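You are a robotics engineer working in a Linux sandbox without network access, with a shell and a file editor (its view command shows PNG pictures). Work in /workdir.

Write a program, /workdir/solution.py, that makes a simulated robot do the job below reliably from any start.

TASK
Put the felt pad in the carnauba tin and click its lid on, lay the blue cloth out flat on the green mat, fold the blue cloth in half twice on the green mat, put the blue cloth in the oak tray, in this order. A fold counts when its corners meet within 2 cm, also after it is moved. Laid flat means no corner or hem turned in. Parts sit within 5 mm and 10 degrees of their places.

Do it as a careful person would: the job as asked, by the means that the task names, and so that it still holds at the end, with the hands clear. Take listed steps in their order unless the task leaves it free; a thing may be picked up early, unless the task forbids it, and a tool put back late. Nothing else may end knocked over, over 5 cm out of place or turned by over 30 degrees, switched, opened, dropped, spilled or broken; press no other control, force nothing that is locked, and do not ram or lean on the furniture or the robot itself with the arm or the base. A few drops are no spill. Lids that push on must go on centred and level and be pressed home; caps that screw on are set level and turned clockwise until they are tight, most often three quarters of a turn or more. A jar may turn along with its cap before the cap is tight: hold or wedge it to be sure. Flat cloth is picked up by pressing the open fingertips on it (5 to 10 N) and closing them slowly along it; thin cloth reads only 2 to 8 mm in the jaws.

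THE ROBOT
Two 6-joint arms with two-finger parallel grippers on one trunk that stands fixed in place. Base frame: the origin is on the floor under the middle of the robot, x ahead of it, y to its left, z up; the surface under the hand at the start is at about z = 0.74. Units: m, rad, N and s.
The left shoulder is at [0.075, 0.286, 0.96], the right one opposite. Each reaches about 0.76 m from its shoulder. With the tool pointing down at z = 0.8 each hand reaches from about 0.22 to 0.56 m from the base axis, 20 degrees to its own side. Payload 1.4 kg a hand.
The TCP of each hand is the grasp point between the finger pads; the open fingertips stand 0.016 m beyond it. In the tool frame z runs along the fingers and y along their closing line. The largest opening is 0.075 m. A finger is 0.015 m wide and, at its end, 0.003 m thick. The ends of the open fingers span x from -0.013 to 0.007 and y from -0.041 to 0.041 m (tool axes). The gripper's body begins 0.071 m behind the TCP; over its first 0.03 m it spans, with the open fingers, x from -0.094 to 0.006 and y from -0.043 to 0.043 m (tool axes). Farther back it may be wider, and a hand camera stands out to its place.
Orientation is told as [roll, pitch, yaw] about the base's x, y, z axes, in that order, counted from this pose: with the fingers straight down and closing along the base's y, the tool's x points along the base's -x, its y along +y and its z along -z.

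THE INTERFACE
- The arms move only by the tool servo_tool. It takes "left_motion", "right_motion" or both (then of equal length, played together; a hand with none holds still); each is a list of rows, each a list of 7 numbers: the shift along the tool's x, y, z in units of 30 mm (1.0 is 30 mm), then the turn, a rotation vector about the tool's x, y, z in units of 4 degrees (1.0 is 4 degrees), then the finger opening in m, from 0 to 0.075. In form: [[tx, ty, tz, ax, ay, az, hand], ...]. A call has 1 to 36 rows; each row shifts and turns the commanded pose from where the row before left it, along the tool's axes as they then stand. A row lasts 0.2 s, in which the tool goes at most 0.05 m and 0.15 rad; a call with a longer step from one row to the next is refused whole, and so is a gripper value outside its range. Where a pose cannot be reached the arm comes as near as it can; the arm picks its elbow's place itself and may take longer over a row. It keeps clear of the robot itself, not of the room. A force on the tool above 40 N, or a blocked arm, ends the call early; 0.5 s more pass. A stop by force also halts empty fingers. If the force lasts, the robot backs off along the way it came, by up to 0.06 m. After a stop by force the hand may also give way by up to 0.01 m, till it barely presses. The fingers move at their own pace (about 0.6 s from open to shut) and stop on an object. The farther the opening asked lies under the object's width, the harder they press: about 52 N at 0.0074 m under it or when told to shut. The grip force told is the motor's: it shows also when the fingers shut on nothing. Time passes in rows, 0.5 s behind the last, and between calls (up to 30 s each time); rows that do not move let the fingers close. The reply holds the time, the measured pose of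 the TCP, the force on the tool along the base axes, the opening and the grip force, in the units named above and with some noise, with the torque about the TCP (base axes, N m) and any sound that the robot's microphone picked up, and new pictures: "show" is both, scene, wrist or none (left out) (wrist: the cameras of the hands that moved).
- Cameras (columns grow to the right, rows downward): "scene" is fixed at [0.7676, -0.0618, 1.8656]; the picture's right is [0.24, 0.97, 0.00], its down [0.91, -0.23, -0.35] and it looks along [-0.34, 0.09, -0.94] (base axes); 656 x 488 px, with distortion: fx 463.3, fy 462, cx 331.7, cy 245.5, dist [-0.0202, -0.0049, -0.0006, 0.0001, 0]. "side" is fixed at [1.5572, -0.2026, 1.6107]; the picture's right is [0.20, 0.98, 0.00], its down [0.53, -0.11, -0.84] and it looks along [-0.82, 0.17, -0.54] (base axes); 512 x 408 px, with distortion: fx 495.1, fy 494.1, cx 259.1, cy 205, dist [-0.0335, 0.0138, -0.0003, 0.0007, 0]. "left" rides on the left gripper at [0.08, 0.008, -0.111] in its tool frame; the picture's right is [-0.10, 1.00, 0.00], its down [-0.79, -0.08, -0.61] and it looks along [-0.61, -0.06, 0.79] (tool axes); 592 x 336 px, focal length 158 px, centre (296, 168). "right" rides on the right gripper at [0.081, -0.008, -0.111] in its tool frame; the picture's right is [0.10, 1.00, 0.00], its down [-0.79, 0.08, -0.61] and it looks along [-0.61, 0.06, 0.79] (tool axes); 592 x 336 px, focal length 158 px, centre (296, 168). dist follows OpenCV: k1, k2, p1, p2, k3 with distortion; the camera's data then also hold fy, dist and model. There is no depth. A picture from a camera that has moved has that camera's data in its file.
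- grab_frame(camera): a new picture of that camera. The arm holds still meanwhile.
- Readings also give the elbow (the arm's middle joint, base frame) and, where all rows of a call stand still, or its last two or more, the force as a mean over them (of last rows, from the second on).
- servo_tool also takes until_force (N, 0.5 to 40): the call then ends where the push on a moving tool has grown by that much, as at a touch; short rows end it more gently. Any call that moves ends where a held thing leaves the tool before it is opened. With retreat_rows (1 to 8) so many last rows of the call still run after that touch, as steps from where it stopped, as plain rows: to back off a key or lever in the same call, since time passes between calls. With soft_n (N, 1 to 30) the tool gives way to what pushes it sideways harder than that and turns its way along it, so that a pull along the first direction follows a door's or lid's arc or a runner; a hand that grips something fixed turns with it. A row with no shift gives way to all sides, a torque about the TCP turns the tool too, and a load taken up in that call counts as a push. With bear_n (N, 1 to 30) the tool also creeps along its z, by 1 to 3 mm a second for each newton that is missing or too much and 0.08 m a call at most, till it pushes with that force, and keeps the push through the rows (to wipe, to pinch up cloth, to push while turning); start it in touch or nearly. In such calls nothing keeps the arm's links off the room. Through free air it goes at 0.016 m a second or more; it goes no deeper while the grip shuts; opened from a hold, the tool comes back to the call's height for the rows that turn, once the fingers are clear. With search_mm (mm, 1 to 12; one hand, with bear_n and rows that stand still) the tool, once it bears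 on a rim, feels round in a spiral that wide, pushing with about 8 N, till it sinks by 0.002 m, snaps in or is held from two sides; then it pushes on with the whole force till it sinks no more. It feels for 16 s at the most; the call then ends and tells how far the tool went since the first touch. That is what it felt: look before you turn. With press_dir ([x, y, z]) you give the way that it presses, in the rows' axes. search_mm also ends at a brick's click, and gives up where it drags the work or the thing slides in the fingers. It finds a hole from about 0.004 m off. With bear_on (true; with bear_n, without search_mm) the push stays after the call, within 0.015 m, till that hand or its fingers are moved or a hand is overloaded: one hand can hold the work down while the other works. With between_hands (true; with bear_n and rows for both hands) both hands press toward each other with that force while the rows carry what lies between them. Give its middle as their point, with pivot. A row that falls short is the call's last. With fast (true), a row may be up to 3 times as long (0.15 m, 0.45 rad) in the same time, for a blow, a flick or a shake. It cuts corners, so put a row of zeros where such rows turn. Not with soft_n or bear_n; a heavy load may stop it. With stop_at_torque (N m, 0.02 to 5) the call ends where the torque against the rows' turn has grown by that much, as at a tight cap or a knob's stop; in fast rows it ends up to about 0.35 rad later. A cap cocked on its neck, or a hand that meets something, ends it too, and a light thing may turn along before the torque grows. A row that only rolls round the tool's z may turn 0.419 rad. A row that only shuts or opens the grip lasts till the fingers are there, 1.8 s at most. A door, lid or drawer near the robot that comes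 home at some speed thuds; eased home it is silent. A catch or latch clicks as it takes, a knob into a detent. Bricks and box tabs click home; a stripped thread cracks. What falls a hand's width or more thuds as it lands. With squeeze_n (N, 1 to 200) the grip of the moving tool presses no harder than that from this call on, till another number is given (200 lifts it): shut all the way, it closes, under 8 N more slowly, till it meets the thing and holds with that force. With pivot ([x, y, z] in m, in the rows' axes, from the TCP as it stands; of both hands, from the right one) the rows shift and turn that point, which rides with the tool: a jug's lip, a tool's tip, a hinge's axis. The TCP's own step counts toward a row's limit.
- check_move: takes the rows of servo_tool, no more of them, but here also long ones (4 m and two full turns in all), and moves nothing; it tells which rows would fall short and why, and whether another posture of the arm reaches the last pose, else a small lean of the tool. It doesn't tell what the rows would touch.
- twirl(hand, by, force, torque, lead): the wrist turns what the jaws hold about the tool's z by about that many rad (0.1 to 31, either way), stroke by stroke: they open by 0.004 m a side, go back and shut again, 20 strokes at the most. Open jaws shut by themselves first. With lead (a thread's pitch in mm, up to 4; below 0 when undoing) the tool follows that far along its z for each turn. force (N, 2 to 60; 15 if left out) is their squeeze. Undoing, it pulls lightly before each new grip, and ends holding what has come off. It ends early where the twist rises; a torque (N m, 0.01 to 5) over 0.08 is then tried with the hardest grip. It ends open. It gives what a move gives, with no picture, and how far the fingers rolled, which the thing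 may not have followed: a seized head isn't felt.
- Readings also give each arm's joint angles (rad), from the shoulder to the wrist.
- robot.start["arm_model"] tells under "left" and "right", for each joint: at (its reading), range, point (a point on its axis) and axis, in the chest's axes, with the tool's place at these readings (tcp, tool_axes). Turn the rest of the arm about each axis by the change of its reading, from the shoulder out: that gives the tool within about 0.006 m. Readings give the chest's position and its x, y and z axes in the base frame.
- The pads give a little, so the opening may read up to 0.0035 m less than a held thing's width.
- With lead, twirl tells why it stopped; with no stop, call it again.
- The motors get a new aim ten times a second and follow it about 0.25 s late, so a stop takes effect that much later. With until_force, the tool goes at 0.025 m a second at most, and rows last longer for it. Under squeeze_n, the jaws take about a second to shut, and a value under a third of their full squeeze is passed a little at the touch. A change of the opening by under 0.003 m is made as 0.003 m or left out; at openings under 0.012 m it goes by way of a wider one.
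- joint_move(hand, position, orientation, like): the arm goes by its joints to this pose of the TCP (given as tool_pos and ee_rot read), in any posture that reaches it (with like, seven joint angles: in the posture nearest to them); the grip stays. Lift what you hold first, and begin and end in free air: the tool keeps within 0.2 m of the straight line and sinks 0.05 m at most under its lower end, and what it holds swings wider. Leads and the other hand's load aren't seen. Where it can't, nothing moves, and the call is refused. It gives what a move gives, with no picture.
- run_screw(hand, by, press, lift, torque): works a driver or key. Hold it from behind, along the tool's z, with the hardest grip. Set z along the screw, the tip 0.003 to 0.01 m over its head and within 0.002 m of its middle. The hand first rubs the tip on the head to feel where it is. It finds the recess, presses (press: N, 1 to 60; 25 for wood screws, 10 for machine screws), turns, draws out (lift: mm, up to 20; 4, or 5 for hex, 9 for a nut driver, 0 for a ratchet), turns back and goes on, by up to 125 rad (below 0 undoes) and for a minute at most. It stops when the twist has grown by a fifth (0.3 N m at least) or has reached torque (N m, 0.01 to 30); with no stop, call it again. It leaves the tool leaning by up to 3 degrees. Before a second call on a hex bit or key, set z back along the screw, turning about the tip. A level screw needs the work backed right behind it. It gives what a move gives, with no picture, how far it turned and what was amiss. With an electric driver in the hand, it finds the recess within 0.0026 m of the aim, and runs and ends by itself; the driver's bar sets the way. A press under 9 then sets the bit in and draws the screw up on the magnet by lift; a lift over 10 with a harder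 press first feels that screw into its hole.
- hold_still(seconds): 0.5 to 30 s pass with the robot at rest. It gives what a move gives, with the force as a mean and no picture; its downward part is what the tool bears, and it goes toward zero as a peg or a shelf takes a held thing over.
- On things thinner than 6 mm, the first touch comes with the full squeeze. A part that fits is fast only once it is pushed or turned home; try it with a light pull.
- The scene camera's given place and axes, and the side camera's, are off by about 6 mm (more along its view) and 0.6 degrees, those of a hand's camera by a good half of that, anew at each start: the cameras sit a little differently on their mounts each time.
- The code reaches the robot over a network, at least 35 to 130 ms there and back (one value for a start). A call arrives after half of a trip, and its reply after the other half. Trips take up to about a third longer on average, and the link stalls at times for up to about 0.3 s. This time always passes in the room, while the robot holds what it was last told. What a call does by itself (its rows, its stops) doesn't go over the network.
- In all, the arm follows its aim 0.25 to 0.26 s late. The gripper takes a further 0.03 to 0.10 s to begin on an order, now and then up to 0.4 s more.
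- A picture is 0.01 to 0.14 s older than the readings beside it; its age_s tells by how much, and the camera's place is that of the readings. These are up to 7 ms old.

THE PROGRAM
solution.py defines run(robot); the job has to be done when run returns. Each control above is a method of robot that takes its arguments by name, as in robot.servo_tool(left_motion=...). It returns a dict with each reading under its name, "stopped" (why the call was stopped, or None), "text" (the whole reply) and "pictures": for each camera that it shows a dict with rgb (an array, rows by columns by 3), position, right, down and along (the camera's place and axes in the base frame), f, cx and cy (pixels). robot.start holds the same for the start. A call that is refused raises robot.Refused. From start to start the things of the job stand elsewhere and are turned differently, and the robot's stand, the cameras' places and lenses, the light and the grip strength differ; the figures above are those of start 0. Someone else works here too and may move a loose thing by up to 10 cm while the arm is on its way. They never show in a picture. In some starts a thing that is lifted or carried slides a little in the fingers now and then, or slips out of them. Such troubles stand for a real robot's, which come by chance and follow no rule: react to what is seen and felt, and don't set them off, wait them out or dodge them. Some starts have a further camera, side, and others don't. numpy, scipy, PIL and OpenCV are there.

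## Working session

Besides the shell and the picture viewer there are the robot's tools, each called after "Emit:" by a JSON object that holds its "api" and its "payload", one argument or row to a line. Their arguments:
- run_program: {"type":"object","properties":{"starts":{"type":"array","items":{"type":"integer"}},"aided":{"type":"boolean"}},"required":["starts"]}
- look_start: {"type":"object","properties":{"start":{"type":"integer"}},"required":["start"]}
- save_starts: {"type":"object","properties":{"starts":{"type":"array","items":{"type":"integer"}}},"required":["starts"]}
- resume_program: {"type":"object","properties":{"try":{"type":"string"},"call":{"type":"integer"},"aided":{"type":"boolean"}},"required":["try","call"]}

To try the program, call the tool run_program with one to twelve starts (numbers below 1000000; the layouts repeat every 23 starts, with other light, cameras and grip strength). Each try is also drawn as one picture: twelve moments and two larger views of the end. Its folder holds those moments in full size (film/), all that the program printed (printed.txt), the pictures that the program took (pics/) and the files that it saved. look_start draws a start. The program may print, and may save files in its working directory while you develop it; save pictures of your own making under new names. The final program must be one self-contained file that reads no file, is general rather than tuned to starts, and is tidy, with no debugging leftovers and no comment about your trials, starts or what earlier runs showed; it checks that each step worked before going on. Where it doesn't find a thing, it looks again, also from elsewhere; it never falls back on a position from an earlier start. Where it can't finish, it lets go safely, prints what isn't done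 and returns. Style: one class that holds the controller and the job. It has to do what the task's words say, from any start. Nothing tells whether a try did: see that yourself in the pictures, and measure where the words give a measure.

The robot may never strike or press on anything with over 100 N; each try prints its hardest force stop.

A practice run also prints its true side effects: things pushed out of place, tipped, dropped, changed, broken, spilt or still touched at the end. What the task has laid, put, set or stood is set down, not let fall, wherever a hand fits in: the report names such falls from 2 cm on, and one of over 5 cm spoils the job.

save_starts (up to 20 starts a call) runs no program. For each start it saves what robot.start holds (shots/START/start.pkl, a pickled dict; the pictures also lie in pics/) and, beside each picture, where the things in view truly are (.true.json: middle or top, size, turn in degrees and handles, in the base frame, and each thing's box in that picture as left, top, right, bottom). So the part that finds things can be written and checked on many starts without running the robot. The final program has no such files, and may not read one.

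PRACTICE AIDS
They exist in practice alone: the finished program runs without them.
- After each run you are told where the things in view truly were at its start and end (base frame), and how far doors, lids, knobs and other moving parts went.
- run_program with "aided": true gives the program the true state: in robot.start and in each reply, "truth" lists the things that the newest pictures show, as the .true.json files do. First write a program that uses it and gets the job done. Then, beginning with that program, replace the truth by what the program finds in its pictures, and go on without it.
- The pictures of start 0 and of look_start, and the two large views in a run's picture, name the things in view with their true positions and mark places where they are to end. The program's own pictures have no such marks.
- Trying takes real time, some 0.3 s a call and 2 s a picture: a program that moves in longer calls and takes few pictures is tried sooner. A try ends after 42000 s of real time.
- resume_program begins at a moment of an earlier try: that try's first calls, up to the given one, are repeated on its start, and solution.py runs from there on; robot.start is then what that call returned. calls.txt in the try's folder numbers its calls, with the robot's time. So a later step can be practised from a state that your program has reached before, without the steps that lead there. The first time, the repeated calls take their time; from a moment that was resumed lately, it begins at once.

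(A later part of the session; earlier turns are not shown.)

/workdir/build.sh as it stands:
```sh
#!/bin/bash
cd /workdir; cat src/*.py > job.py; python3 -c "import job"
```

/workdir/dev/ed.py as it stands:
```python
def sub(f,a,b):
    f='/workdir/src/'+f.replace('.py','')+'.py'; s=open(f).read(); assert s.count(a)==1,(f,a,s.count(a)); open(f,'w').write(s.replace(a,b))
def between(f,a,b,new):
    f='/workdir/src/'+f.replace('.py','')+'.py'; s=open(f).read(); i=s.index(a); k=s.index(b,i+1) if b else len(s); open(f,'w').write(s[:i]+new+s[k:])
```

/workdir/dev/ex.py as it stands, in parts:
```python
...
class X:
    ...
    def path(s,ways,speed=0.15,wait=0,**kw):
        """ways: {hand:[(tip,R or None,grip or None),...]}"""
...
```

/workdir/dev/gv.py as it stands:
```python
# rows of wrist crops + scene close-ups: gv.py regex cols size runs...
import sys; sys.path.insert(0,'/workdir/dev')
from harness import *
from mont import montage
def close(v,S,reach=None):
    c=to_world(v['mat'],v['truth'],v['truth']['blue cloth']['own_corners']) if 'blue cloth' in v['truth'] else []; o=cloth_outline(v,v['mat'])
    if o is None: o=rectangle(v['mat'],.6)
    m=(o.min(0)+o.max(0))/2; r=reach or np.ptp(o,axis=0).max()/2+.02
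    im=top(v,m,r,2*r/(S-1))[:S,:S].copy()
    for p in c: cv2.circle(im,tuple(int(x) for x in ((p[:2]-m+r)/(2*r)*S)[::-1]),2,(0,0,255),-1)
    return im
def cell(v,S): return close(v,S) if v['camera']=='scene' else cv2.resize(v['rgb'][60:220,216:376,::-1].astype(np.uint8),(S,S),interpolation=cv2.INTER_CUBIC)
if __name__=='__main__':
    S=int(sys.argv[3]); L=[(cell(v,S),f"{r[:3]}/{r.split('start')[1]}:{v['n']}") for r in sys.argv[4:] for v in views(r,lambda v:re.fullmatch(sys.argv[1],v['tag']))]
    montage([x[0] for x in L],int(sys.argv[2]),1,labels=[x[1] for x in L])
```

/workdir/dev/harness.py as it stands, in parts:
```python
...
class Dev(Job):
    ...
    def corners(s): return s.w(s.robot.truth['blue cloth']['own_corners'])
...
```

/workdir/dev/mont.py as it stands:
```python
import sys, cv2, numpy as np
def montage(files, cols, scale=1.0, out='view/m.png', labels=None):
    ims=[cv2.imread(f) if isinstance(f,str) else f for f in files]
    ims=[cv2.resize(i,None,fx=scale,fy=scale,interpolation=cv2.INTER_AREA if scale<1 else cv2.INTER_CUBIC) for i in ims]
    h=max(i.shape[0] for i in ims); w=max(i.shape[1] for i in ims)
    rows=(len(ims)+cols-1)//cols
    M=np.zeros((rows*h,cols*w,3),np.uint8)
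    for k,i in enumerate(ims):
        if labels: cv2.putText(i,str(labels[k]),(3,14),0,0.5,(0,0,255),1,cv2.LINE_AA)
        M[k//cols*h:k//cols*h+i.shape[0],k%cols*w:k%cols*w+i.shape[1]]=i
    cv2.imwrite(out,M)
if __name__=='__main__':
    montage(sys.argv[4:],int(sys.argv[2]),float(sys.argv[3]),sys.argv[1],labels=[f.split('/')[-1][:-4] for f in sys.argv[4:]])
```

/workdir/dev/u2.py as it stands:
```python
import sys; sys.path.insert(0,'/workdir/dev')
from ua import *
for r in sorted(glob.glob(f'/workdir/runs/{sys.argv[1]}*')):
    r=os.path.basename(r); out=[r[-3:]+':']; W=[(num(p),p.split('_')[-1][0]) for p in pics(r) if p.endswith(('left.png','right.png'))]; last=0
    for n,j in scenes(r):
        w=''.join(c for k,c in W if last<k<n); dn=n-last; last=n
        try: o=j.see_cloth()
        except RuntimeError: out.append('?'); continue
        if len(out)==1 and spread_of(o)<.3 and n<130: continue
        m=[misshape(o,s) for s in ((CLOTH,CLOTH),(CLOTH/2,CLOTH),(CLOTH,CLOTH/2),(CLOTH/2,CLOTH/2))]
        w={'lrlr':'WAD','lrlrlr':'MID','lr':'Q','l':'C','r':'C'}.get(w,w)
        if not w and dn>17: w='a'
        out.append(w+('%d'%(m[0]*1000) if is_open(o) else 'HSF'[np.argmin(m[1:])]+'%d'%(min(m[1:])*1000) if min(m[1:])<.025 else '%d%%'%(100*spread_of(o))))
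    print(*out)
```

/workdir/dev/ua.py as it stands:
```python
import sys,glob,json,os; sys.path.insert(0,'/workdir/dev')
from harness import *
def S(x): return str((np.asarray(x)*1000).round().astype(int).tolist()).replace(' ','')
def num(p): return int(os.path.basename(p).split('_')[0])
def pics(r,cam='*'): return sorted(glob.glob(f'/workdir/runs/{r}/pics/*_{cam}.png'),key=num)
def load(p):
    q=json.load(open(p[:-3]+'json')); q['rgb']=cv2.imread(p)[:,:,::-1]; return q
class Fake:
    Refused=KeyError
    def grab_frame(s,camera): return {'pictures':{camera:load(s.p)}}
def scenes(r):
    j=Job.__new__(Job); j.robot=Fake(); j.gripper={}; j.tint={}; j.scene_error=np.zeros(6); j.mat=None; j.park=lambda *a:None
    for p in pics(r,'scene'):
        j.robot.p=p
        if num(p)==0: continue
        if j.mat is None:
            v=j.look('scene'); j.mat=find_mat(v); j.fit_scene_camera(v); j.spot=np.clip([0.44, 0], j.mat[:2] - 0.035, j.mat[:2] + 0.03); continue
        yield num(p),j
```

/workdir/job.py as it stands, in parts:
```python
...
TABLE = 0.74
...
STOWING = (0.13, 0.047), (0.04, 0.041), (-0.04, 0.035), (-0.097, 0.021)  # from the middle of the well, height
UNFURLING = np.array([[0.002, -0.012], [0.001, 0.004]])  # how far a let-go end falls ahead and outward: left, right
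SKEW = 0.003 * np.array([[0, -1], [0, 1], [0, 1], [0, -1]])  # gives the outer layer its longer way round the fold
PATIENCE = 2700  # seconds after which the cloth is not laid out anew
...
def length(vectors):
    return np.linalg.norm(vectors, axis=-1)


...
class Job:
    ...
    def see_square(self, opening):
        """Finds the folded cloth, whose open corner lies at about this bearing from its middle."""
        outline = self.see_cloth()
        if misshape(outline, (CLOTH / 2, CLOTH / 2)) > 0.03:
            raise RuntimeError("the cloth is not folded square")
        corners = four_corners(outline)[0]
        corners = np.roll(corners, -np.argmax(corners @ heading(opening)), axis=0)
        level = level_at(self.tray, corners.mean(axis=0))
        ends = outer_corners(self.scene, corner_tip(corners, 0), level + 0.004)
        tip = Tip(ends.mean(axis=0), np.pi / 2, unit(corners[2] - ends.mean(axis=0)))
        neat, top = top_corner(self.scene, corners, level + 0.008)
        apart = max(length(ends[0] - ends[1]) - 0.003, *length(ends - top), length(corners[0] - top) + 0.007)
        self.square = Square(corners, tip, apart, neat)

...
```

```bash
cd /workdir; for a in 196_start0 198_start1 201_start12 203_start7 204_start233; do ls runs/$a | tr '\n' ' '; echo; done; cat > dev/t13.py <<'E'
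import sys,glob; sys.path.insert(0,'/workdir/dev')
from gv import *
for a in '201 203 204 216'.split():
  for p in sorted(glob.glob(f'/workdir/runs/{a}_*')):
    if not os.path.exists(p+'/log.txt'): continue
    L=[l[4:].strip() for l in open(p+'/log.txt') if l.startswith('OFF')]
    for i,l in enumerate(L):
        if l.startswith('e [['):
            nx=next((m for m in L[i:i+4] if ' saw ' in m),''); h=next((m for m in L[i::-1] if re.match(r'l\d',m)),''); s=next((m for m in L[i::-1] if m.startswith('s [[')),'')
            T=L[i+3:i+12]; tr=next((m for m in T if ' saw ' in m),'') if 'STOW' in T[:2] else ''
            print(a+'/'+p.split('start')[1],*h.split()[1:],'e'+l.split()[1][1:-1],L[i+1],'M'+nx.split()[-1],'T'+tr.split()[-1] if tr else '')
E
python dev/t13.py
```

```text
calls.txt film film.png job_used.py log.txt pics printed.txt solution.py states.pkl v views.pkl 
calls.txt film film.png job_used.py log.txt pics printed.txt solution.py states.pkl v views.pkl 
calls.txt film film.png job_used.py log.txt pics printed.txt solution.py states.pkl v views.pkl 
calls.txt film film.png job_used.py log.txt pics printed.txt solution.py states.pkl v views.pkl 
calls.txt film film.png job_used.py log.txt pics printed.txt solution.py states.pkl v views.pkl 
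201/12 [21,20] [17,26] e[1,1] #325 saw 26 n93 s[10,-2] =24/25 [[-4,0,5],[15,-15,0],[14,-13,8]] M[[-4,0,5],[15,-15,0],[14,-13,8]] 
201/15 [17,9] [21,23] e[5,-1] #422 saw 24 n91 s[-4,0] =20/20 [[8,8,3],[19,-6,4],[13,-8,13]] M[[8,8,3],[19,-6,4],[13,-8,13]] 
201/17 [29,12] [23,16] e[3,-1] #386 saw 11 n85 s[-5,0] =17/18 [[-4,1,2],[13,-2,0],[5,-2,10]] M[[-4,1,2],[13,-2,0],[5,-2,10]] 
201/18 [28,14] [21,25] e[-1,0] #257 saw 24 n75 s[-7,-5] =24/24 [[-1,6,1],[15,-9,1],[-4,7,4]] M[[-1,6,1],[15,-9,1],[-4,7,4]] 
201/18 [28,26] [13,19] e[-2,2] #561 saw 13 n83 s[1,-2] =20/20 [[-4,0,8],[3,-1,11],[-12,-14,7]] M[[-4,0,8],[3,-1,11],[-12,-14,7]] 
201/2 [18,13] [20,17] e[-5,4] #403 saw 26 n92 s[-2,-3] =64/64 [[-44,-46,0],[10,-20,5],[7,-21,13]] M[[-44,-46,0],[10,-20,5],[7,-21,13]] 
201/20 [27,26] [25,15] e[1,-1] #333 saw 8 n84 s[-6,6] =18/19 [[3,-1,4],[17,-6,3],[10,-10,11]] M[[3,-1,4],[17,-6,3],[10,-10,11]] 
201/21 [26,16] [23,19] e[0,5] #310 saw 10 n82 s[-3,-3] =14/14 [[-4,0,2],[9,-4,1],[4,-5,7]] M[[-4,0,2],[9,-4,1],[4,-5,7]] 
201/22 [23,19] [19,28] e[0,-3] #264 saw 10 n94 s[-12,-4] =9/18 [[1,0,4],[7,-6,4],[1,-1,18]] M[[1,0,4],[7,-6,4],[1,-1,18]] 
201/4 [29,8] [22,25] e[3,-3] #495 saw 21 n81 s[2,-15] =26/26 [[-5,2,1],[19,-7,7],[12,6,9]] M[[-5,2,1],[19,-7,7],[12,6,9]] 
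201/5 [19,20] [24,19] e[1,0] #451 saw 10 n88 s[-9,-7] =8/20 [[2,1,5],[2,-2,20],[3,-7,19]] M[[2,1,5],[2,-2,20],[3,-7,19]] 
201/7 [26,14] [22,18] e[1,2] #277 saw 11 n93 s[10,-2] =17/19 [[5,3,1],[15,8,9],[9,11,10]] M[[5,3,1],[15,8,9],[9,11,10]] 
201/9 [29,16] [24,25] e[-1,1] #507 saw 15 n90 s[-3,3] =11/15 [[-4,5,3],[8,3,13],[0,8,11]] M[[-4,5,3],[8,3,13],[0,8,11]] 
203/7 [28,19] [20,17] e[-1,4] #323 saw 5 n88 s[12,-3] =21/22 [[5,1,1],[17,12,7],[9,12,9]] M[[5,1,1],[17,12,7],[9,12,9]] 
204/233 [22,12] [23,17] e[-2,0] o[[-10,7,1],[-13,11,10]] M[[0,2,1],[-10,8,1],[-12,12,10]] 
204/235 [18,16] [17,24] e[4,-6] o[[-1,3,10],[-7,7,6]] M[[6,2,3],[1,2,10],[-4,7,7]] T[[4,-1,2],[-3,0,9],[-8,4,7]]
204/236 [29,11] [23,24] e[5,0] o[[12,0,5],[3,7,10]] M[[1,2,3],[12,1,5],[2,7,10]] T[[0,-2,5],[3,-9,6],[-8,-7,10]]
204/238 [35,15] [25,23] e[0,5] o[[2,21,0],[-17,27,5]] M[[-3,3,0],[3,22,1],[-14,30,6]] 
204/240 [21,20] [15,25] e[-1,7] o[[25,-31,0],[12,-25,18]] M[[-4,-3,3],[28,-28,0],[14,-24,18]] 
204/240 [19,7] [28,24] e[1,2] o[[-22,-14,32],[-27,-8,36]] M[[-1,-1,3],[13,-10,0],[9,-6,7]] T[[1,0,2],[17,-10,0],[10,-4,6]]
204/241 [20,14] [20,13] e[-2,5] o[[-4,-8,6],[-3,-8,15]] M[[0,0,2],[-3,-8,6],[-2,-8,15]] T[[-4,-2,2],[-8,-16,8],[-6,-17,14]]
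204/243 [30,15] [24,26] e[-1,1] o[[1,-2,4],[-12,11,3]] M[[-4,3,1],[1,-2,4],[-13,10,3]] 
204/244 [30,14] [26,21] e[0,2] o[[-5,-8,29],[-9,4,20]] M[[-6,2,0],[9,1,-1],[-5,6,5]] 
204/244 [28,22] [24,24] e[-1,1] o[[2,9,3],[-1,9,5]] M[[3,4,6],[1,9,3],[-2,9,5]] T[[1,2,4],[-4,3,4],[-10,4,5]]
204/246 [31,20] [26,19] e[-1,5] o[[9,8,7],[4,8,10]] M[[-1,0,2],[10,7,5],[9,5,8]] T[[-1,-1,2],[5,-16,9],[-1,-12,14]]
216/231 [24,22] [18,20] e[8,2] o[[13,-3,8],[-1,7,14]] M[[6,0,3],[13,-2,8],[-1,7,14]] T[[1,0,2],[7,-3,6],[-4,1,12]]
```

```bash
cd /workdir; grep -h "^SKEW\|^UNFURL" runs/{196_start0,198_start1,201_start12,203_start7,204_start233,216_start231}/job_used.py | cut -c1-70; cat > dev/t13.py <<'E'
import sys,glob; sys.path.insert(0,'/workdir/dev')
from gv import *
for a in '196 198 201 204'.split():
  A=[]
  for p in sorted(glob.glob(f'/workdir/runs/{a}_*')):
    if not os.path.exists(p+'/log.txt'): continue
    L=[l[4:].strip() for l in open(p+'/log.txt') if l.startswith('OFF')]
    for i,l in enumerate(L):
        if l.startswith('e [['):
            nx=next((m for m in L[i:i+4] if ' saw ' in m),''); s=next((m for m in L[i::-1] if m.startswith('s [[')),''); sk=next((m for m in L[i::-1] if m.startswith('NL')),'').split()[-1]; f=next((m for m in L[i::-1] if m.startswith('f1')),'').split()[2]
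            if nx: 
                M=np.array(eval(nx.split()[-1])); s=np.array(eval(s.split()[1])); A.append([int(sk[2:]) if sk.startswith('sk') else 0,*s[0,:2],*s[1,:2],*M[0,:2],*(M[1]-M[2])[:2]])
                if a>'200': print(a,A[-1][0],f,s[:,:2].tolist(),M[0,:2],(M[1]-M[2])[:2])
  print(a,'median',np.median(A,axis=0))
E
python dev/t13.py
```

```text
UNFURLING = np.array([[0.01, -0.009], [0.005, 0.0]])  # how far a let-
UNFURLING = np.array([[0.003, -0.008], [0.001, 0.0]])  # how far a let
SKEW = 0.002 * np.array([[0, -1], [0, 1], [0, 1], [0, -1]])  # gives t
UNFURLING = np.array([[0.0055, -0.012], [0.002, 0.0]])  # how far a le
SKEW = 0.002 * np.array([[0, -1], [0, 1], [0, 1], [0, -1]])  # gives t
UNFURLING = np.array([[0.007, -0.01], [0.004, 0.003]])  # how far a le
SKEW = 0.002 * np.array([[0, -1], [0, 1], [0, 1], [0, -1]])  # gives t
UNFURLING = np.array([[0.007, -0.01], [0.004, 0.003]])  # how far a le
SKEW = 0.002 * np.array([[0, -1], [0, 1], [0, 1], [0, -1]])  # gives t
196 median [ 0.  -2.5  1.5  1.5 -2.  -2.5  1.5  7.  -2.5]
198 median [ 1.  0.  1.  0. -2. -1.  1. 11. -4.]
201 -5 [[1,1,5],[-1,9,14]] [[-9, 1], [-1, 0]] [-4  0] [ 1 -2]
201 3 [[-11,-5,18],[10,-10,4]] [[9, 8], [3, -10]] [8 8] [6 2]
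201 0 [[-3,-1,13],[0,1,2]] [[-2, 1], [2, -4]] [-4  1] [8 0]
201 -2 [[2,1,3],[3,-2,2]] [[2, 3], [0, 2]] [-1  6] [ 19 -16]
201 -7 [[8,9,2],[-5,9,17]] [[-10, -3], [-8, 8]] [-4  0] [15 13]
201 17 [[-2,-10,19],[42,-48,0]] [[-50, -39], [10, -3]] [-44 -46] [3 1]
201 3 [[2,-5,1],[-1,-3,4]] [[3, 0], [5, 0]] [ 3 -1] [7 4]
201 -2 [[-3,-1,2],[-1,5,2]] [[-5, 0], [1, -4]] [-4  0] [5 1]
201 1 [[0,-6,13],[0,-1,6]] [[1, 0], [6, -1]] [1 0] [ 6 -5]
201 -4 [[0,2,2],[-2,9,10]] [[-10, -3], [-1, 0]] [-5  2] [  7 -13]
201 2 [[1,12,1],[1,-2,8]] [[2, 2], [-13, 2]] [2 1] [-1  5]
201 7 [[-1,2,0],[4,-5,3]] [[5, 3], [2, -1]] [5 3] [ 6 -3]
201 0 [[2,-4,7],[2,1,14]] [[-1, 3], [4, 2]] [-4  5] [ 8 -5]
201 median [ 0. -1.  1.  2.  0. -4.  1.  6.  0.]
204 0 [[-7,-11,21],[3,-1,1]] [[0, 2], [12, -7]] [0 2] [ 2 -4]
204 6 [[-2,9,0],[1,-6,3]] [[6, 2], [10, 1]] [6 2] [ 5 -5]
204 2 [[2,0,4],[0,0,7]] [[1, 1], [0, 1]] [1 2] [10 -6]
204 7 [[6,-2,4],[0,-1,2]] [[1, 0], [3, 6]] [-3  3] [17 -8]
204 0 [[0,5,9],[-4,4,3]] [[-4, -2], [-3, 0]] [-4 -3] [14 -4]
204 -2 [[-15,-8,10],[-1,1,11]] [[0, -1], [6, -14]] [-1 -1] [ 4 -4]
204 6 [[-7,-19,18],[0,1,4]] [[-1, 0], [18, -10]] [0 0] [-1  0]
204 1 [[-10,-7,19],[3,5,1]] [[-5, 4], [6, -13]] [-4  3] [ 14 -12]
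204 -8 [[-4,1,8],[-1,-5,0]] [[-6, 2], [1, -4]] [-6  2] [14 -5]
204 4 [[1,-2,5],[4,-1,6]] [[1, 5], [2, 1]] [3 4] [3 0]
204 0 [[5,1,2],[0,1,2]] [[-1, 0], [0, 5]] [-1  0] [1 2]
204 median [ 1.  0.  1.  3.  0. -1.  2.  5. -4.]
```

```bash
cd /workdir; cat > dev/e.py <<'E'
from ed import *
sub('10_head','[[0.002, -0.012], [0.001, 0.004]]','[[0.004, -0.012], [0.002, 0.004]]')
sub('10_head','SKEW = 0.003 *','SKEW = 0.0035 *')
sub('70_cloth','''        apart = max(length(ends[0] - ends[1]) - 0.003, *length(ends - top), length(corners[0] - top) + 0.007)
''','''        apart = max(length(ends[0] - ends[1]) - 0.003, *length(ends - top))
        if level > TABLE:  # the tray's walls may hide a lower corner, so the crossing of the sides stands for it
            apart = max(apart, length(corners[0] - top) + 0.0063)
''')
E
cd dev; python e.py; cd ..; ./build.sh; awk 'length>120' job.py; cp job.py solution.py; cp job.py dev/job_batch2.py; diff dev/job_batch1.py job.py
```

```text
10c10
< from itertools import permutations, product
---
> from itertools import islice, permutations, product
46,47c46,47
< UNFURLING = np.array([[0.007, -0.01], [0.004, 0.003]])  # how far a let-go end falls ahead and outward: left, right
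< SKEW = 0.002 * np.array([[0, -1], [0, 1], [0, 1], [0, -1]])  # gives the outer layer its longer way round the fold
---
> UNFURLING = np.array([[0.004, -0.012], [0.002, 0.004]])  # how far a let-go end falls ahead and outward: left, right
> SKEW = 0.0035 * np.array([[0, -1], [0, 1], [0, 1], [0, -1]])  # gives the outer layer its longer way round the fold
1073c1073
<         for _ in range(5):
---
>         for reach in (0.02, 0.02, 0.02, 0.06, 0.02):
1076c1076
<             seen, top = top, self.spy(self.look("right"), thing, top[:2], 0.12)
---
>             seen, top = top, self.spy(self.look("right"), thing, top[:2], reach)
1346,1352c1346,1352
<         for hand, tip in [*product(SIDE, tips), *product(SIDE, anywhere)]:
<             if self.grip_at(hand, tip) is not None:
<                 if self.pinch({hand: tip}):
<                     way = [(np.clip(y, tip.place[1] - 0.2, tip.place[1] + 0.1), 0.47), (y, 0.47), (y + 0.08, 0.4),
<                            (y + 0.4, 0.06), (y + 0.48, 0.01)]
<                     self.carry([{hand: leaning([x, across, TABLE + height], -0.6 * SIDE[hand], 0.1)}
<                                 for across, height in way])
---
>         choices = [*product(SIDE, tips), *product(SIDE, anywhere)]
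>         for hand, tip in islice((choice for choice in choices if self.grip_at(*choice) is not None), 8):
>             if self.pinch({hand: tip}):
>                 way = [(np.clip(y, tip.place[1] - 0.2, tip.place[1] + 0.1), 0.47), (y, 0.47), (y + 0.08, 0.4),
>                        (y + 0.4, 0.06), (y + 0.48, 0.01)]
>                 self.carry([{hand: leaning([x, across, TABLE + height], -0.6 * SIDE[hand], 0.1)}
>                             for across, height in way])
1354c1354,1356
<         raise RuntimeError("the cloth lies out of reach")
---
>             self.let_go(hand)
>             self.park()
>         raise RuntimeError("the cloth could not be taken")
1671c1673,1676
<         self.square = Square(corners, tip, max(length(ends[0] - ends[1]) - 0.003, *length(ends - top)), neat)
---
>         apart = max(length(ends[0] - ends[1]) - 0.003, *length(ends - top))
>         if level > TABLE:  # the tray's walls may hide a lower corner, so the crossing of the sides stands for it
>             apart = max(apart, length(corners[0] - top) + 0.0063)
>         self.square = Square(corners, tip, apart, neat)
1675c1680
<         if self.square.apart > 0.02 or self.square.neat < 0.66 or oversize > 0.0105:
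---
>         if self.square.apart > 0.02 or self.square.neat < 0.62 or oversize > 0.0105:
```

Emit:
{"api": "run_program", "payload": {
  "starts": [312,313,314,315,316,317,318,319,320,321,322,323]
}}

```text
start 312: the program ran to its end; ended at 2824 s after 1543 calls; force stops 0; side effects: none; picture: runs/218_start312/film.png
truly, at the start (base frame, m): felt pad middle [0.328, -0.41, 0.757], turned -20.0 degrees; carnauba tin lid middle [0.344, -0.559, 0.765], turned -110.0 degrees; blue cloth middle [0.406, 0.218, 0.76], its own corners [[0.371, 0.271, 0.741], [0.316, 0.19, 0.751], [0.481, 0.223, 0.741], [0.467, 0.328, 0.741]], 22% lying open; green mat top [0.42, -0.13, 0.74], turned -90.0 degrees; oak tray top [0.354, -0.397, 0.748], turned -20.0 degrees; oak tray middle [0.34, -0.436, 0.756], turned -20.0 degrees; carnauba wax tin middle [0.254, -0.526, 0.769], turned -20.0 degrees
truly, at the end (base frame, m): felt pad middle [0.261, -0.529, 0.777], turned -67.0 degrees; carnauba tin lid middle [0.26, -0.528, 0.787], turned -110.0 degrees; blue cloth middle [0.443, -0.087, 0.744], its own corners [[0.308, 0.074, 0.745], [0.572, 0.072, 0.741], [0.582, -0.249, 0.743], [0.306, -0.247, 0.746]], 85% lying open; green mat top [0.42, -0.13, 0.74], turned -90.0 degrees; oak tray top [0.356, -0.394, 0.748], turned -18.0 degrees; carnauba wax tin middle [0.26, -0.528, 0.769], turned -17.0 degrees; oak tray middle [0.343, -0.434, 0.756], turned -18.0 degrees
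Laying the cloth out again after 595 s: the first fold is crooked.
Laying the cloth out again after 662 s: the first fold is crooked.
Laying the cloth out again after 840 s: the first fold is crooked.
Laying the cloth out again after 1146 s: the corners of the cloth do not meet.
Laying the cloth out again after 1444 s: the first fold is crooked.
Laying the cloth out again after 1610 s: the first fold is crooked.
Laying the cloth out again after 1758 s: the first fold is crooked.
Laying the cloth out again after 1913 s: the first fold is crooked.
Laying the cloth out again after 2034 s: the first fold is crooked.
Laying the cloth out again after 2142 s: the first fold is crooked.
Laying the cloth out again after 2436 s: the corners of the cloth do not meet.
Stopped: the first fold is crooked. Not done: cloth flat, folded twice and in the tray.

start 313: the program ran to its end; ended at 614 s after 359 calls; force stops 0; side effects: none; picture: runs/218_start313/film.png
truly, at the start (base frame, m): felt pad middle [0.479, -0.42, 0.757], turned 168.0 degrees; carnauba tin lid middle [0.444, -0.275, 0.765], turned 78.0 degrees; blue cloth middle [0.562, 0.357, 0.758], its own corners [[0.541, 0.427, 0.741], [0.474, 0.355, 0.743], [0.642, 0.36, 0.741], [0.65, 0.439, 0.741]], 23% lying open; green mat top [0.52, 0.02, 0.74], turned -90.0 degrees; oak tray top [0.455, -0.437, 0.748], turned 168.0 degrees; oak tray middle [0.464, -0.396, 0.756], turned 168.0 degrees; carnauba wax tin middle [0.537, -0.296, 0.769], turned 168.0 degrees
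truly, at the end (base frame, m): felt pad middle [0.556, -0.302, 0.777], turned -177.0 degrees; carnauba tin lid middle [0.557, -0.302, 0.787], turned 31.0 degrees; blue cloth middle [0.477, -0.449, 0.752], its own corners [[0.419, -0.355, 0.754], [0.415, -0.356, 0.751], [0.409, -0.365, 0.759], [0.413, -0.361, 0.757]], 26% lying open; green mat top [0.52, 0.02, 0.74], turned -90.0 degrees; oak tray top [0.471, -0.443, 0.748], turned 167.0 degrees; oak tray middle [0.481, -0.402, 0.756], turned 167.0 degrees

start 314: the program ran to its end; ended at 2840 s after 1504 calls; force stops 0; side effects: none; picture: runs/218_start314/film.png
truly, at the start (base frame, m): felt pad middle [0.542, -0.405, 0.757], turned 150.0 degrees; carnauba tin lid middle [0.552, -0.257, 0.765], turned 60.0 degrees; blue cloth middle [0.541, 0.337, 0.76], its own corners [[0.52, 0.39, 0.741], [0.455, 0.349, 0.757], [0.607, 0.346, 0.743], [0.605, 0.453, 0.741]], 22% lying open; green mat top [0.52, -0.03, 0.74], turned -90.0 degrees; oak tray top [0.514, -0.415, 0.748], turned 150.0 degrees; oak tray middle [0.535, -0.378, 0.756], turned 150.0 degrees
truly, at the end (base frame, m): felt pad middle [0.632, -0.308, 0.777], turned 166.0 degrees; carnauba tin lid middle [0.633, -0.307, 0.787], turned 27.0 degrees; blue cloth middle [0.476, 0.01, 0.744], its own corners [[0.342, -0.156, 0.742], [0.615, -0.139, 0.752], [0.608, 0.175, 0.741], [0.345, 0.159, 0.755]], 86% lying open; green mat top [0.52, -0.03, 0.74], turned -90.0 degrees; oak tray top [0.515, -0.42, 0.748], turned 151.0 degrees
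Laying the cloth out again after 561 s: the corners of the cloth do not meet.
Laying the cloth out again after 1490 s: the corners of the cloth do not meet.
Stopped: the first fold is crooked. Not done: cloth flat, folded twice and in the tray.

start 315: the program ran to its end; ended at 1046 s after 575 calls; force stops 0; side effects: none; picture: runs/218_start315/film.png
truly, at the start (base frame, m): felt pad middle [0.563, -0.334, 0.757], turned -63.0 degrees; carnauba tin lid middle [0.472, -0.453, 0.765], turned -153.0 degrees; blue cloth middle [0.628, 0.244, 0.757], its own corners [[0.571, 0.268, 0.741], [0.553, 0.182, 0.758], [0.742, 0.267, 0.741], [0.665, 0.367, 0.741]], 27% lying open; green mat top [0.57, -0.13, 0.74], turned -90.0 degrees; oak tray top [0.591, -0.342, 0.748], turned -63.0 degrees; carnauba wax tin middle [0.43, -0.368, 0.769], turned -63.0 degrees; oak tray middle [0.554, -0.361, 0.756], turned -63.0 degrees
truly, at the end (base frame, m): felt pad middle [0.415, -0.486, 0.777], turned -68.0 degrees; carnauba tin lid middle [0.412, -0.486, 0.787], turned -155.0 degrees; blue cloth middle [0.586, -0.458, 0.753], its own corners [[0.626, -0.361, 0.763], [0.626, -0.355, 0.753], [0.626, -0.357, 0.754], [0.633, -0.361, 0.758]], 24% lying open; green mat top [0.57, -0.13, 0.74], turned -90.0 degrees; oak tray top [0.572, -0.455, 0.748], turned -61.0 degrees; oak tray middle [0.535, -0.475, 0.756], turned -61.0 degrees; carnauba wax tin middle [0.412, -0.486, 0.769], turned -62.0 degrees
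Laying the cloth out again after 710 s: the first fold is crooked.
Stopped: the oak tray was not found. Not done: tray back in its place, hands clear.

start 316: the program ran to its end; ended at 1579 s after 854 calls; force stops 0; side effects: none; picture: runs/218_start316/film.png
truly, at the start (base frame, m): felt pad middle [0.519, -0.381, 0.757], turned 158.0 degrees; carnauba tin lid middle [0.508, -0.233, 0.765], turned 68.0 degrees; blue cloth middle [0.437, 0.286, 0.759], its own corners [[0.415, 0.345, 0.741], [0.347, 0.279, 0.747], [0.501, 0.28, 0.741], [0.501, 0.408, 0.741]], 22% lying open; green mat top [0.47, -0.08, 0.74], turned -90.0 degrees; oak tray top [0.492, -0.394, 0.748], turned 158.0 degrees; oak tray middle [0.508, -0.355, 0.756], turned 158.0 degrees
truly, at the end (base frame, m): felt pad middle [0.606, -0.275, 0.777], turned 172.0 degrees; carnauba tin lid middle [0.604, -0.275, 0.787], turned 33.0 degrees; blue cloth middle [0.505, -0.392, 0.754], its own corners [[0.484, -0.286, 0.755], [0.473, -0.291, 0.749], [0.472, -0.294, 0.767], [0.483, -0.284, 0.749]], 25% lying open; green mat top [0.47, -0.08, 0.74], turned -90.0 degrees; oak tray top [0.497, -0.397, 0.748], turned 156.0 degrees
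Laying the cloth out again after 807 s: the corners of the cloth do not meet.

start 317: the program ran to its end; ended at 2737 s after 1523 calls; force stops 0; side effects: none; picture: runs/218_start317/film.png
truly, at the start (base frame, m): felt pad middle [0.5, -0.459, 0.757], turned -164.0 degrees; carnauba tin lid middle [0.4, -0.348, 0.765], turned 106.0 degrees; blue cloth middle [0.447, 0.22, 0.759], its own corners [[0.404, 0.268, 0.741], [0.353, 0.187, 0.743], [0.542, 0.179, 0.741], [0.535, 0.324, 0.741]], 27% lying open; green mat top [0.47, -0.13, 0.74], turned -90.0 degrees; oak tray top [0.487, -0.486, 0.748], turned -164.0 degrees; oak tray middle [0.475, -0.445, 0.756], turned -164.0 degrees; carnauba wax tin middle [0.491, -0.322, 0.769], turned -164.0 degrees
truly, at the end (base frame, m): felt pad middle [0.487, -0.326, 0.777], turned -146.0 degrees; carnauba tin lid middle [0.485, -0.326, 0.787], turned 142.0 degrees; blue cloth middle [0.354, -0.11, 0.746], its own corners [[0.329, 0.042, 0.754], [0.508, -0.104, 0.741], [0.327, -0.293, 0.748], [0.435, -0.133, 0.746]], 57% lying open; green mat top [0.47, -0.13, 0.74], turned -90.0 degrees; oak tray top [0.481, -0.489, 0.748], turned -163.0 degrees; oak tray middle [0.469, -0.449, 0.756], turned -163.0 degrees; carnauba wax tin middle [0.485, -0.326, 0.769], turned -163.0 degrees
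Laying the cloth out again after 541 s: the corners of the cloth do not meet.
Laying the cloth out again after 1022 s: the corners of the cloth do not meet.
Laying the cloth out again after 1814 s: the first fold is crooked.
Laying the cloth out again after 2147 s: the corners of the cloth do not meet.
Laying the cloth out again after 2541 s: the corners of the cloth do not meet.
Stopped: the cloth would not lie flat. Not done: cloth flat, folded twice and in the tray.

start 318: the program ran to its end; ended at 501 s after 304 calls; force stops 0; side effects: none; picture: runs/218_start318/film.png
truly, at the start (base frame, m): felt pad middle [0.569, -0.421, 0.757], turned -125.0 degrees; carnauba tin lid middle [0.422, -0.398, 0.765], turned 145.0 degrees; blue cloth middle [0.524, 0.27, 0.759], its own corners [[0.464, 0.305, 0.741], [0.443, 0.212, 0.759], [0.613, 0.292, 0.741], [0.567, 0.392, 0.741]], 26% lying open; green mat top [0.52, -0.13, 0.74], turned -90.0 degrees; oak tray top [0.575, -0.45, 0.748], turned -125.0 degrees; carnauba wax tin middle [0.476, -0.32, 0.769], turned -125.0 degrees; oak tray middle [0.541, -0.426, 0.756], turned -125.0 degrees
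truly, at the end (base frame, m): felt pad middle [0.49, -0.32, 0.777], turned -114.0 degrees; carnauba tin lid middle [0.489, -0.321, 0.787], turned 155.0 degrees; blue cloth middle [0.603, -0.454, 0.752], its own corners [[0.604, -0.341, 0.756], [0.603, -0.341, 0.754], [0.611, -0.356, 0.758], [0.61, -0.347, 0.757]], 26% lying open; green mat top [0.52, -0.13, 0.74], turned -90.0 degrees; oak tray top [0.582, -0.456, 0.748], turned -127.0 degrees; carnauba wax tin middle [0.489, -0.321, 0.769], turned -128.0 degrees; oak tray middle [0.549, -0.43, 0.756], turned -127.0 degrees

start 319: the program ran to its end; ended at 2757 s after 1446 calls; force stops 0; side effects: none; picture: runs/218_start319/film.png
truly, at the start (base frame, m): felt pad middle [0.476, -0.414, 0.757], turned -8.0 degrees; carnauba tin lid middle [0.521, -0.556, 0.765], turned -98.0 degrees; blue cloth middle [0.5, 0.167, 0.758], its own corners [[0.441, 0.196, 0.741], [0.417, 0.104, 0.746], [0.614, 0.184, 0.741], [0.529, 0.294, 0.741]], 28% lying open; green mat top [0.52, -0.18, 0.74], turned -90.0 degrees; oak tray top [0.499, -0.395, 0.748], turned -8.0 degrees; carnauba wax tin middle [0.427, -0.542, 0.769], turned -8.0 degrees; oak tray middle [0.493, -0.437, 0.756], turned -8.0 degrees
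truly, at the end (base frame, m): felt pad middle [0.441, -0.551, 0.777], turned -26.0 degrees; carnauba tin lid middle [0.441, -0.55, 0.787], turned -75.0 degrees; blue cloth middle [0.452, -0.156, 0.746], its own corners [[0.367, -0.262, 0.75], [0.6, -0.308, 0.741], [0.551, 0.002, 0.745], [0.332, -0.033, 0.752]], 70% lying open; green mat top [0.52, -0.18, 0.74], turned -90.0 degrees; oak tray top [0.51, -0.402, 0.748], turned -8.0 degrees; carnauba wax tin middle [0.441, -0.55, 0.769], turned -8.0 degrees; oak tray middle [0.505, -0.444, 0.756], turned -8.0 degrees
Stopped: the cloth would not lie flat. Not done: cloth flat, folded twice and in the tray.

start 320: the program ran to its end; ended at 2900 s after 1562 calls; force stops 0; side effects: none; picture: runs/218_start320/film.png
truly, at the start (base frame, m): felt pad middle [0.504, -0.333, 0.757], turned -21.0 degrees; carnauba tin lid middle [0.517, -0.482, 0.765], turned -111.0 degrees; blue cloth middle [0.523, 0.199, 0.757], its own corners [[0.497, 0.255, 0.741], [0.431, 0.195, 0.761], [0.625, 0.15, 0.743], [0.619, 0.284, 0.741]], 26% lying open; green mat top [0.52, -0.08, 0.74], turned -90.0 degrees; oak tray top [0.531, -0.32, 0.748], turned -21.0 degrees; carnauba wax tin middle [0.428, -0.448, 0.769], turned -21.0 degrees; oak tray middle [0.516, -0.359, 0.756], turned -21.0 degrees
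truly, at the end (base frame, m): felt pad middle [0.442, -0.453, 0.777], turned -27.0 degrees; carnauba tin lid middle [0.44, -0.453, 0.787], turned -51.0 degrees; blue cloth middle [0.565, 0.0, 0.746], its own corners [[0.65, 0.078, 0.744], [0.641, 0.063, 0.743], [0.643, 0.065, 0.741], [0.633, 0.08, 0.764]], 26% lying open; green mat top [0.52, -0.08, 0.74], turned -90.0 degrees; oak tray top [0.535, -0.321, 0.748], turned -18.0 degrees; carnauba wax tin middle [0.44, -0.453, 0.769], turned -14.0 degrees
Laying the cloth out again after 890 s: the corners of the cloth do not meet.
Laying the cloth out again after 1142 s: the first fold is crooked.
Laying the cloth out again after 1512 s: the corners of the cloth do not meet.
Laying the cloth out again after 1822 s: the first fold is crooked.
Laying the cloth out again after 2120 s: the first fold is crooked.
Stopped: the corners of the cloth do not meet. Not done: cloth flat, folded twice and in the tray.

start 321: the program ran to its end; ended at 901 s after 479 calls; force stops 0; side effects: none; picture: runs/218_start321/film.png
truly, at the start (base frame, m): felt pad middle [0.46, -0.38, 0.757], turned 28.0 degrees; carnauba tin lid middle [0.58, -0.468, 0.765], turned -62.0 degrees; blue cloth middle [0.541, 0.28, 0.759], its own corners [[0.508, 0.339, 0.741], [0.457, 0.274, 0.753], [0.629, 0.248, 0.741], [0.631, 0.371, 0.753]], 22% lying open; green mat top [0.52, -0.08, 0.74], turned -90.0 degrees; oak tray top [0.467, -0.351, 0.748], turned 28.0 degrees; carnauba wax tin middle [0.496, -0.512, 0.769], turned 28.0 degrees; oak tray middle [0.487, -0.388, 0.756], turned 28.0 degrees
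truly, at the end (base frame, m): felt pad middle [0.499, -0.52, 0.777], turned 6.0 degrees; carnauba tin lid middle [0.496, -0.519, 0.787], turned -70.0 degrees; blue cloth middle [0.464, -0.359, 0.753], its own corners [[0.499, -0.255, 0.749], [0.497, -0.257, 0.76], [0.503, -0.255, 0.761], [0.492, -0.261, 0.77]], 25% lying open; green mat top [0.52, -0.08, 0.74], turned -90.0 degrees; oak tray top [0.466, -0.358, 0.748], turned 28.0 degrees; carnauba wax tin middle [0.496, -0.519, 0.769], turned 28.0 degrees; oak tray middle [0.486, -0.395, 0.756], turned 28.0 degrees

start 322: the program ran to its end; ended at 1835 s after 1001 calls; force stops 0; side effects: none; picture: runs/218_start322/film.png
truly, at the start (base frame, m): felt pad middle [0.379, -0.412, 0.757], turned 95.0 degrees; carnauba tin lid middle [0.506, -0.334, 0.765], turned 5.0 degrees; blue cloth middle [0.497, 0.381, 0.759], its own corners [[0.464, 0.439, 0.741], [0.408, 0.352, 0.753], [0.602, 0.358, 0.741], [0.563, 0.501, 0.741]], 25% lying open; green mat top [0.47, 0.02, 0.74], turned -90.0 degrees; oak tray top [0.355, -0.394, 0.748], turned 95.0 degrees; oak tray middle [0.397, -0.39, 0.756], turned 95.0 degrees; carnauba wax tin middle [0.515, -0.429, 0.769], turned 95.0 degrees
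truly, at the end (base frame, m): felt pad middle [0.516, -0.43, 0.777], turned 99.0 degrees; carnauba tin lid middle [0.516, -0.429, 0.787], turned -6.0 degrees; blue cloth middle [0.348, -0.4, 0.755], its own corners [[0.412, -0.31, 0.753], [0.417, -0.321, 0.758], [0.415, -0.311, 0.751], [0.403, -0.315, 0.758]], 24% lying open; green mat top [0.47, 0.02, 0.74], turned -90.0 degrees; oak tray top [0.355, -0.394, 0.748], turned 95.0 degrees; oak tray middle [0.397, -0.39, 0.756], turned 95.0 degrees; carnauba wax tin middle [0.516, -0.429, 0.769], turned 97.0 degrees
Laying the cloth out again after 482 s: the corners of the cloth do not meet.
Laying the cloth out again after 1177 s: the corners of the cloth do not meet.

start 323: the program ran to its end; ended at 2364 s after 1385 calls; force stops 0; side effects: none; picture: runs/218_start323/film.png
truly, at the start (base frame, m): felt pad middle [0.47, -0.484, 0.757], turned -41.0 degrees; carnauba tin lid middle [0.431, -0.628, 0.765], turned -131.0 degrees; blue cloth middle [0.507, 0.169, 0.761], its own corners [[0.46, 0.208, 0.741], [0.419, 0.128, 0.759], [0.609, 0.141, 0.741], [0.541, 0.29, 0.741]], 24% lying open; green mat top [0.52, -0.13, 0.74], turned -90.0 degrees; oak tray top [0.499, -0.48, 0.748], turned -41.0 degrees; carnauba wax tin middle [0.36, -0.565, 0.769], turned -41.0 degrees; oak tray middle [0.472, -0.512, 0.756], turned -41.0 degrees
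truly, at the end (base frame, m): felt pad middle [0.361, -0.568, 0.777], turned -49.0 degrees; carnauba tin lid middle [0.361, -0.567, 0.787], turned -112.0 degrees; blue cloth middle [0.511, -0.484, 0.753], its own corners [[0.508, -0.384, 0.767], [0.506, -0.383, 0.766], [0.516, -0.374, 0.756], [0.512, -0.375, 0.755]], 24% lying open; green mat top [0.52, -0.13, 0.74], turned -90.0 degrees; oak tray top [0.5, -0.48, 0.748], turned -41.0 degrees; carnauba wax tin middle [0.361, -0.567, 0.769], turned -36.0 degrees; oak tray middle [0.472, -0.512, 0.756], turned -41.0 degrees
Laying the cloth out again after 710 s: the corners of the cloth do not meet.
Laying the cloth out again after 1070 s: the corners of the cloth do not meet.
Laying the cloth out again after 1323 s: the first fold is crooked.
Laying the cloth out again after 1431 s: the first fold is crooked.
Laying the cloth out again after 1556 s: the first fold is crooked.
Laying the cloth out again after 1664 s: the first fold is crooked.
Laying the cloth out again after 1780 s: the first fold is crooked.
Laying the cloth out again after 1890 s: the first fold is crooked.
Laying the cloth out again after 2000 s: the first fold is crooked.
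```

```bash
cd /workdir; python dev/u2.py 218; python dev/u3.py 218
```

```text
312: a40% a62% a24 C89% 24 C24 C24 a26 C21 C23 a82% a7 5 5 WAD24 24 14 5 WAD82% 82% a8 6 5 Q5 5 3 Q83% 83% a11 5 5 Q4 4 4 3 3 WADH3 S3 rlrlrF24 F24 23% a57% a19 C17 C9 6 5 Q6 6 6 Q83% 83% a9 5 4 4 5 WAD83% 83% a8 4 4 4 3 WAD83% 83% a9 4 4 4 4 WAD83% 83% a11 5 5 WAD83% 83% a22 7 6 WAD83% 83% a12 C7 4 MIDH6 S7 rlrlrF3 F3 F4 F4 F9 F9 28% a47% a62% a23 5 4 4 4 Q5 9 4 4 4 Q83% 83% 83%
313: a34% a47% a79% a16 7 4 4 3 MIDH7 S7 rlrlrF4 F4 F6 F6 F6 F6 F11 F11
314: a48% a72% a9 9 7 6 C4 4 Q5 4 5 5 5 WADH4 S5 rlrlrF9 F9 39% a27% a33% a36 36 C36 a36 36 a83% a32% 25% a38% a24 C30 a21 C12 C9 8 7 7 8 C8 C7 a82% a12 12 C7 3 4 MIDH5 S6 rlrlrF9 F9 a32% a33% a29% a30% a30% 30% a54% a12 C11 C12 C11 10 10 10 a10 C9 9 9 9 9 a11 C10 8 8 C7 7 7 Q8 9 6 C8 C7 a22 C86% a21 18 19 18 16 20 20 21 17 17 17 a12 C16 11 6 C6 Q7 8 7 8 8 C7 Q22 22
315: a33% a43% a29% a54% a70% 72% a60% a10 9 7 a7 5 6 Q5 4 5 5 5 WAD81% 81% a7 6 6 5 5 MIDH6 S7 rlrlrF5 F5 F6 aF11 F11
316: a34% a72% a16 C16 C16 10 9 9 9 C10 a9 6 5 5 5 Q4 4 6 4 7 C4 WADH4 S3 rlrlrF14 F13 F14 F13 F9 F9 15% F23 40% a27% a32% a44% a45% 38% a51% a12 10 C7 4 6 Q5 5 6 WADH7 S9 rlrlrF6 F6 F6 F5 F5 F5 F5
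317: a38% a51% a7 4 5 4 6 Q4 3 4 3 WADH4 S3 rlrlrF9 F9 a36% a53% a79% 79% a82% 84% a9 9 C6 MIDH4 S5 rlrlrF9 F9 F7 F6 F6 31% a43% a31% a42% a35% 34% a55% a39% a26% a52% a82% 74% a16 13 6 6 Q7 3 4 3 3 4 4 Q83% 83% a7 6 4 5 4 Q16 5 5 6 WADH4 S4 rlrlrF20 F20 16% 38% a70% a14 4 5 Q5 4 5 5 WADH5 S5 rlrlrF10 F10 20% 22% a38% a27% a55% 55% 55%
318: a30% a70% a5 3 3 MIDH7 S6 rlrlrF4 F4 F4 aF4 F4 F4
319: a28% a57% a10 12 11 10 a12 11 11 10 a10 7 9 8 9 a81% a11 12 11 9 9 C7 a18 C19 21 23 17 22 21 a75% a17 11 16 14 a12 10 9 11 7 a81% a14 C13 12 14 11 10 13 11 29% a50% a71% a18 20 22 22 22 C18 a87% 24 19 16 17 16 17 18 a77% a18 14 C15 14 10 15 C18 13 16 C21 C20 C16 a14 16 12 17 12 16 13 C13 a82% a12 13 16 18 a17 19 19 a79% 25% a49% a72% a72% 72% 66%
320: a35% a52% a24 C88% a11 4 3 Q3 4 5 4 4 a23 12 10 4 5 Q5 4 4 3 4 WADH5 S4 rlrlrF9 F9 F8 F8 F6 F6 23% a61% a17 8 4 4 4 MID79% 79% a13 9 5 4 4 Q4 4 3 3 3 3 WADH6 S7 rlrlrF5 F6 24% 34% a91% 23 C22 92% a17 6 3 6 MID79% 79% a87% a16 11 5 Q6 6 6 7 5 4 5 WAD79% 79% a15 18 20 22 21 23 22 C23 C23 a21 16 17 13 21 17 15 C15 a73% a15 8 9 C9 a15 C10 7 7 MIDH7 S8 rlrlrF11 F10 F11
321: a31% a55% a83% 24 13 C14 a15 C14 a75% a79% 81% a12 C11 5 3 4 3 Q5 5 8 C7 WADH5 S5 rlrlrF4 F5 F4 F8 F8 F8
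322: a41% a59% a12 C7 6 5 5 Q5 6 WADH6 S9 rlrlrF17 F17 a19% a21% a27% a69% a33 C34 a34 C34 a77% a10 6 6 Q6 5 4 4 4 WADH7 S7 rlrlrF5 F5 F5 F6 F6 a15% 21% a38% a57% a79% 81% a14 11 5 5 Q6 6 6 5 6 WADH8 S12 rlrlrF9 F9 F8 aF10 F9
323: rrrrrrr20% rrr20% 20% a37% a53% a62% a20 C6 6 5 Q5 5 6 7 7 6 C7 WADH7 S4 rlrlrF5 F5 a32% a55% a16 C9 5 4 4 3 MIDH4 S4 rlrlrF12 F12 a28% a78% 79% a8 8 4 4 4 WAD23 23 13 5 5 4 WAD83% 83% a9 6 5 WAD82% 83% a9 5 5 WAD83% 83% a7 5 5 MID81% 81% a6 6 5 MID81% 81% a8 4 5 WAD82% 82% a7 6 5 Q11 5 5 4 4 WADH6 S7 rlrlrF6 F5 F5 F9 F9

312 656 miss [-24,18] out [-18,21] M back [-6,-3] a8 n85 s[25,-6] | 
312 1350 miss [-12,-4] out [-7,3] M back [-5,-6] a11 n86 s[-1,-2] | T back [-3,2] a8 n89 s[-12,-2] | 
313 347 miss [-14,11] out [-4,13] M back [-10,-2] a11 n91 s[-5,0] | T back [-12,2] a12 n88 s[-3,-2] | 
314 361 miss [-19,1] out [-13,9] M back [-5,-8] a9 n57 s[2,-18] | 
314 847 miss [-5,0] out [-2,18] M back [-3,-18] a19 n64 s[19,-3] | 
315 588 miss [0,-7] out [9,-1] M back [-9,-6] a13 n91 s[-11,-2] | T back [-8,-8] a11 n84 s[-15,0] | 
316 469 miss [-14,11] out [-5,10] M back [-9,1] a14 n76 s[10,-6] | T back [-23,3] a29 n89 s[-3,6] | 
316 856 miss [-14,15] out [-13,16] M back [-2,-1] a19 n87 s[-4,-5] | T back [-7,5] a5 n90 s[-11,-6] | 
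317 352 miss [-10,14] out [3,15] M back [-14,-1] a18 n92 s[18,-1] | 
317 604 miss [-16,5] out [-5,7] M back [-10,-2] a17 n87 s[7,-5] | T back [-18,3] a20 n76 s[-3,-2] | 
317 1248 miss [-29,23] out [-11,20] M back [-18,3] a27 n82 s[24,-11] | 
317 1463 miss [-26,6] out [-3,3] M back [-23,3] a34 n81 s[-10,-12] | 
318 303 miss [-22,-3] out [-19,7] M back [-3,-10] a13 n87 s[-2,-2] | T back [-2,-10] a14 n88 s[-5,-3] | 
320 502 miss [-8,0] out [-3,6] M back [-5,-6] a13 n93 s[9,-7] | T back [-9,-4] a6 n92 s[-13,0] | 
320 878 miss [-9,16] out [-1,18] M back [-8,-2] a20 n94 s[0,-11] | 
320 1588 miss [-13,17] out [0,17] M back [-13,0] a17 n86 s[17,-5] | 
321 486 miss [5,-4] out [14,-1] M back [-10,-2] a11 n92 s[1,3] | T back [-9,-1] a9 n89 s[-2,1] | 
322 318 miss [19,-28] out [28,0] M back [-9,-28] a38 n93 s[10,5] | 
322 678 miss [-4,-4] out [4,-1] M back [-8,-3] a16 n91 s[0,-5] | T back [-11,-11] a15 n93 s[4,-3] | 
322 1019 miss [-8,15] out [-3,14] M back [-5,1] a13 n86 s[2,-2] | T back [-14,-1] a14 n86 s[-4,-1] | 
323 472 miss [-8,6] out [10,11] M back [-18,-5] a20 n87 s[11,5] | 
323 679 miss [-8,7] out [0,11] M back [-8,-3] a8 n88 s[12,-3] | 
323 1408 miss [-16,5] out [-7,11] M back [-9,-6] a13 n88 s[1,-1] | T back [-11,-2] a13 n86 s[-19,-4] | 
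```

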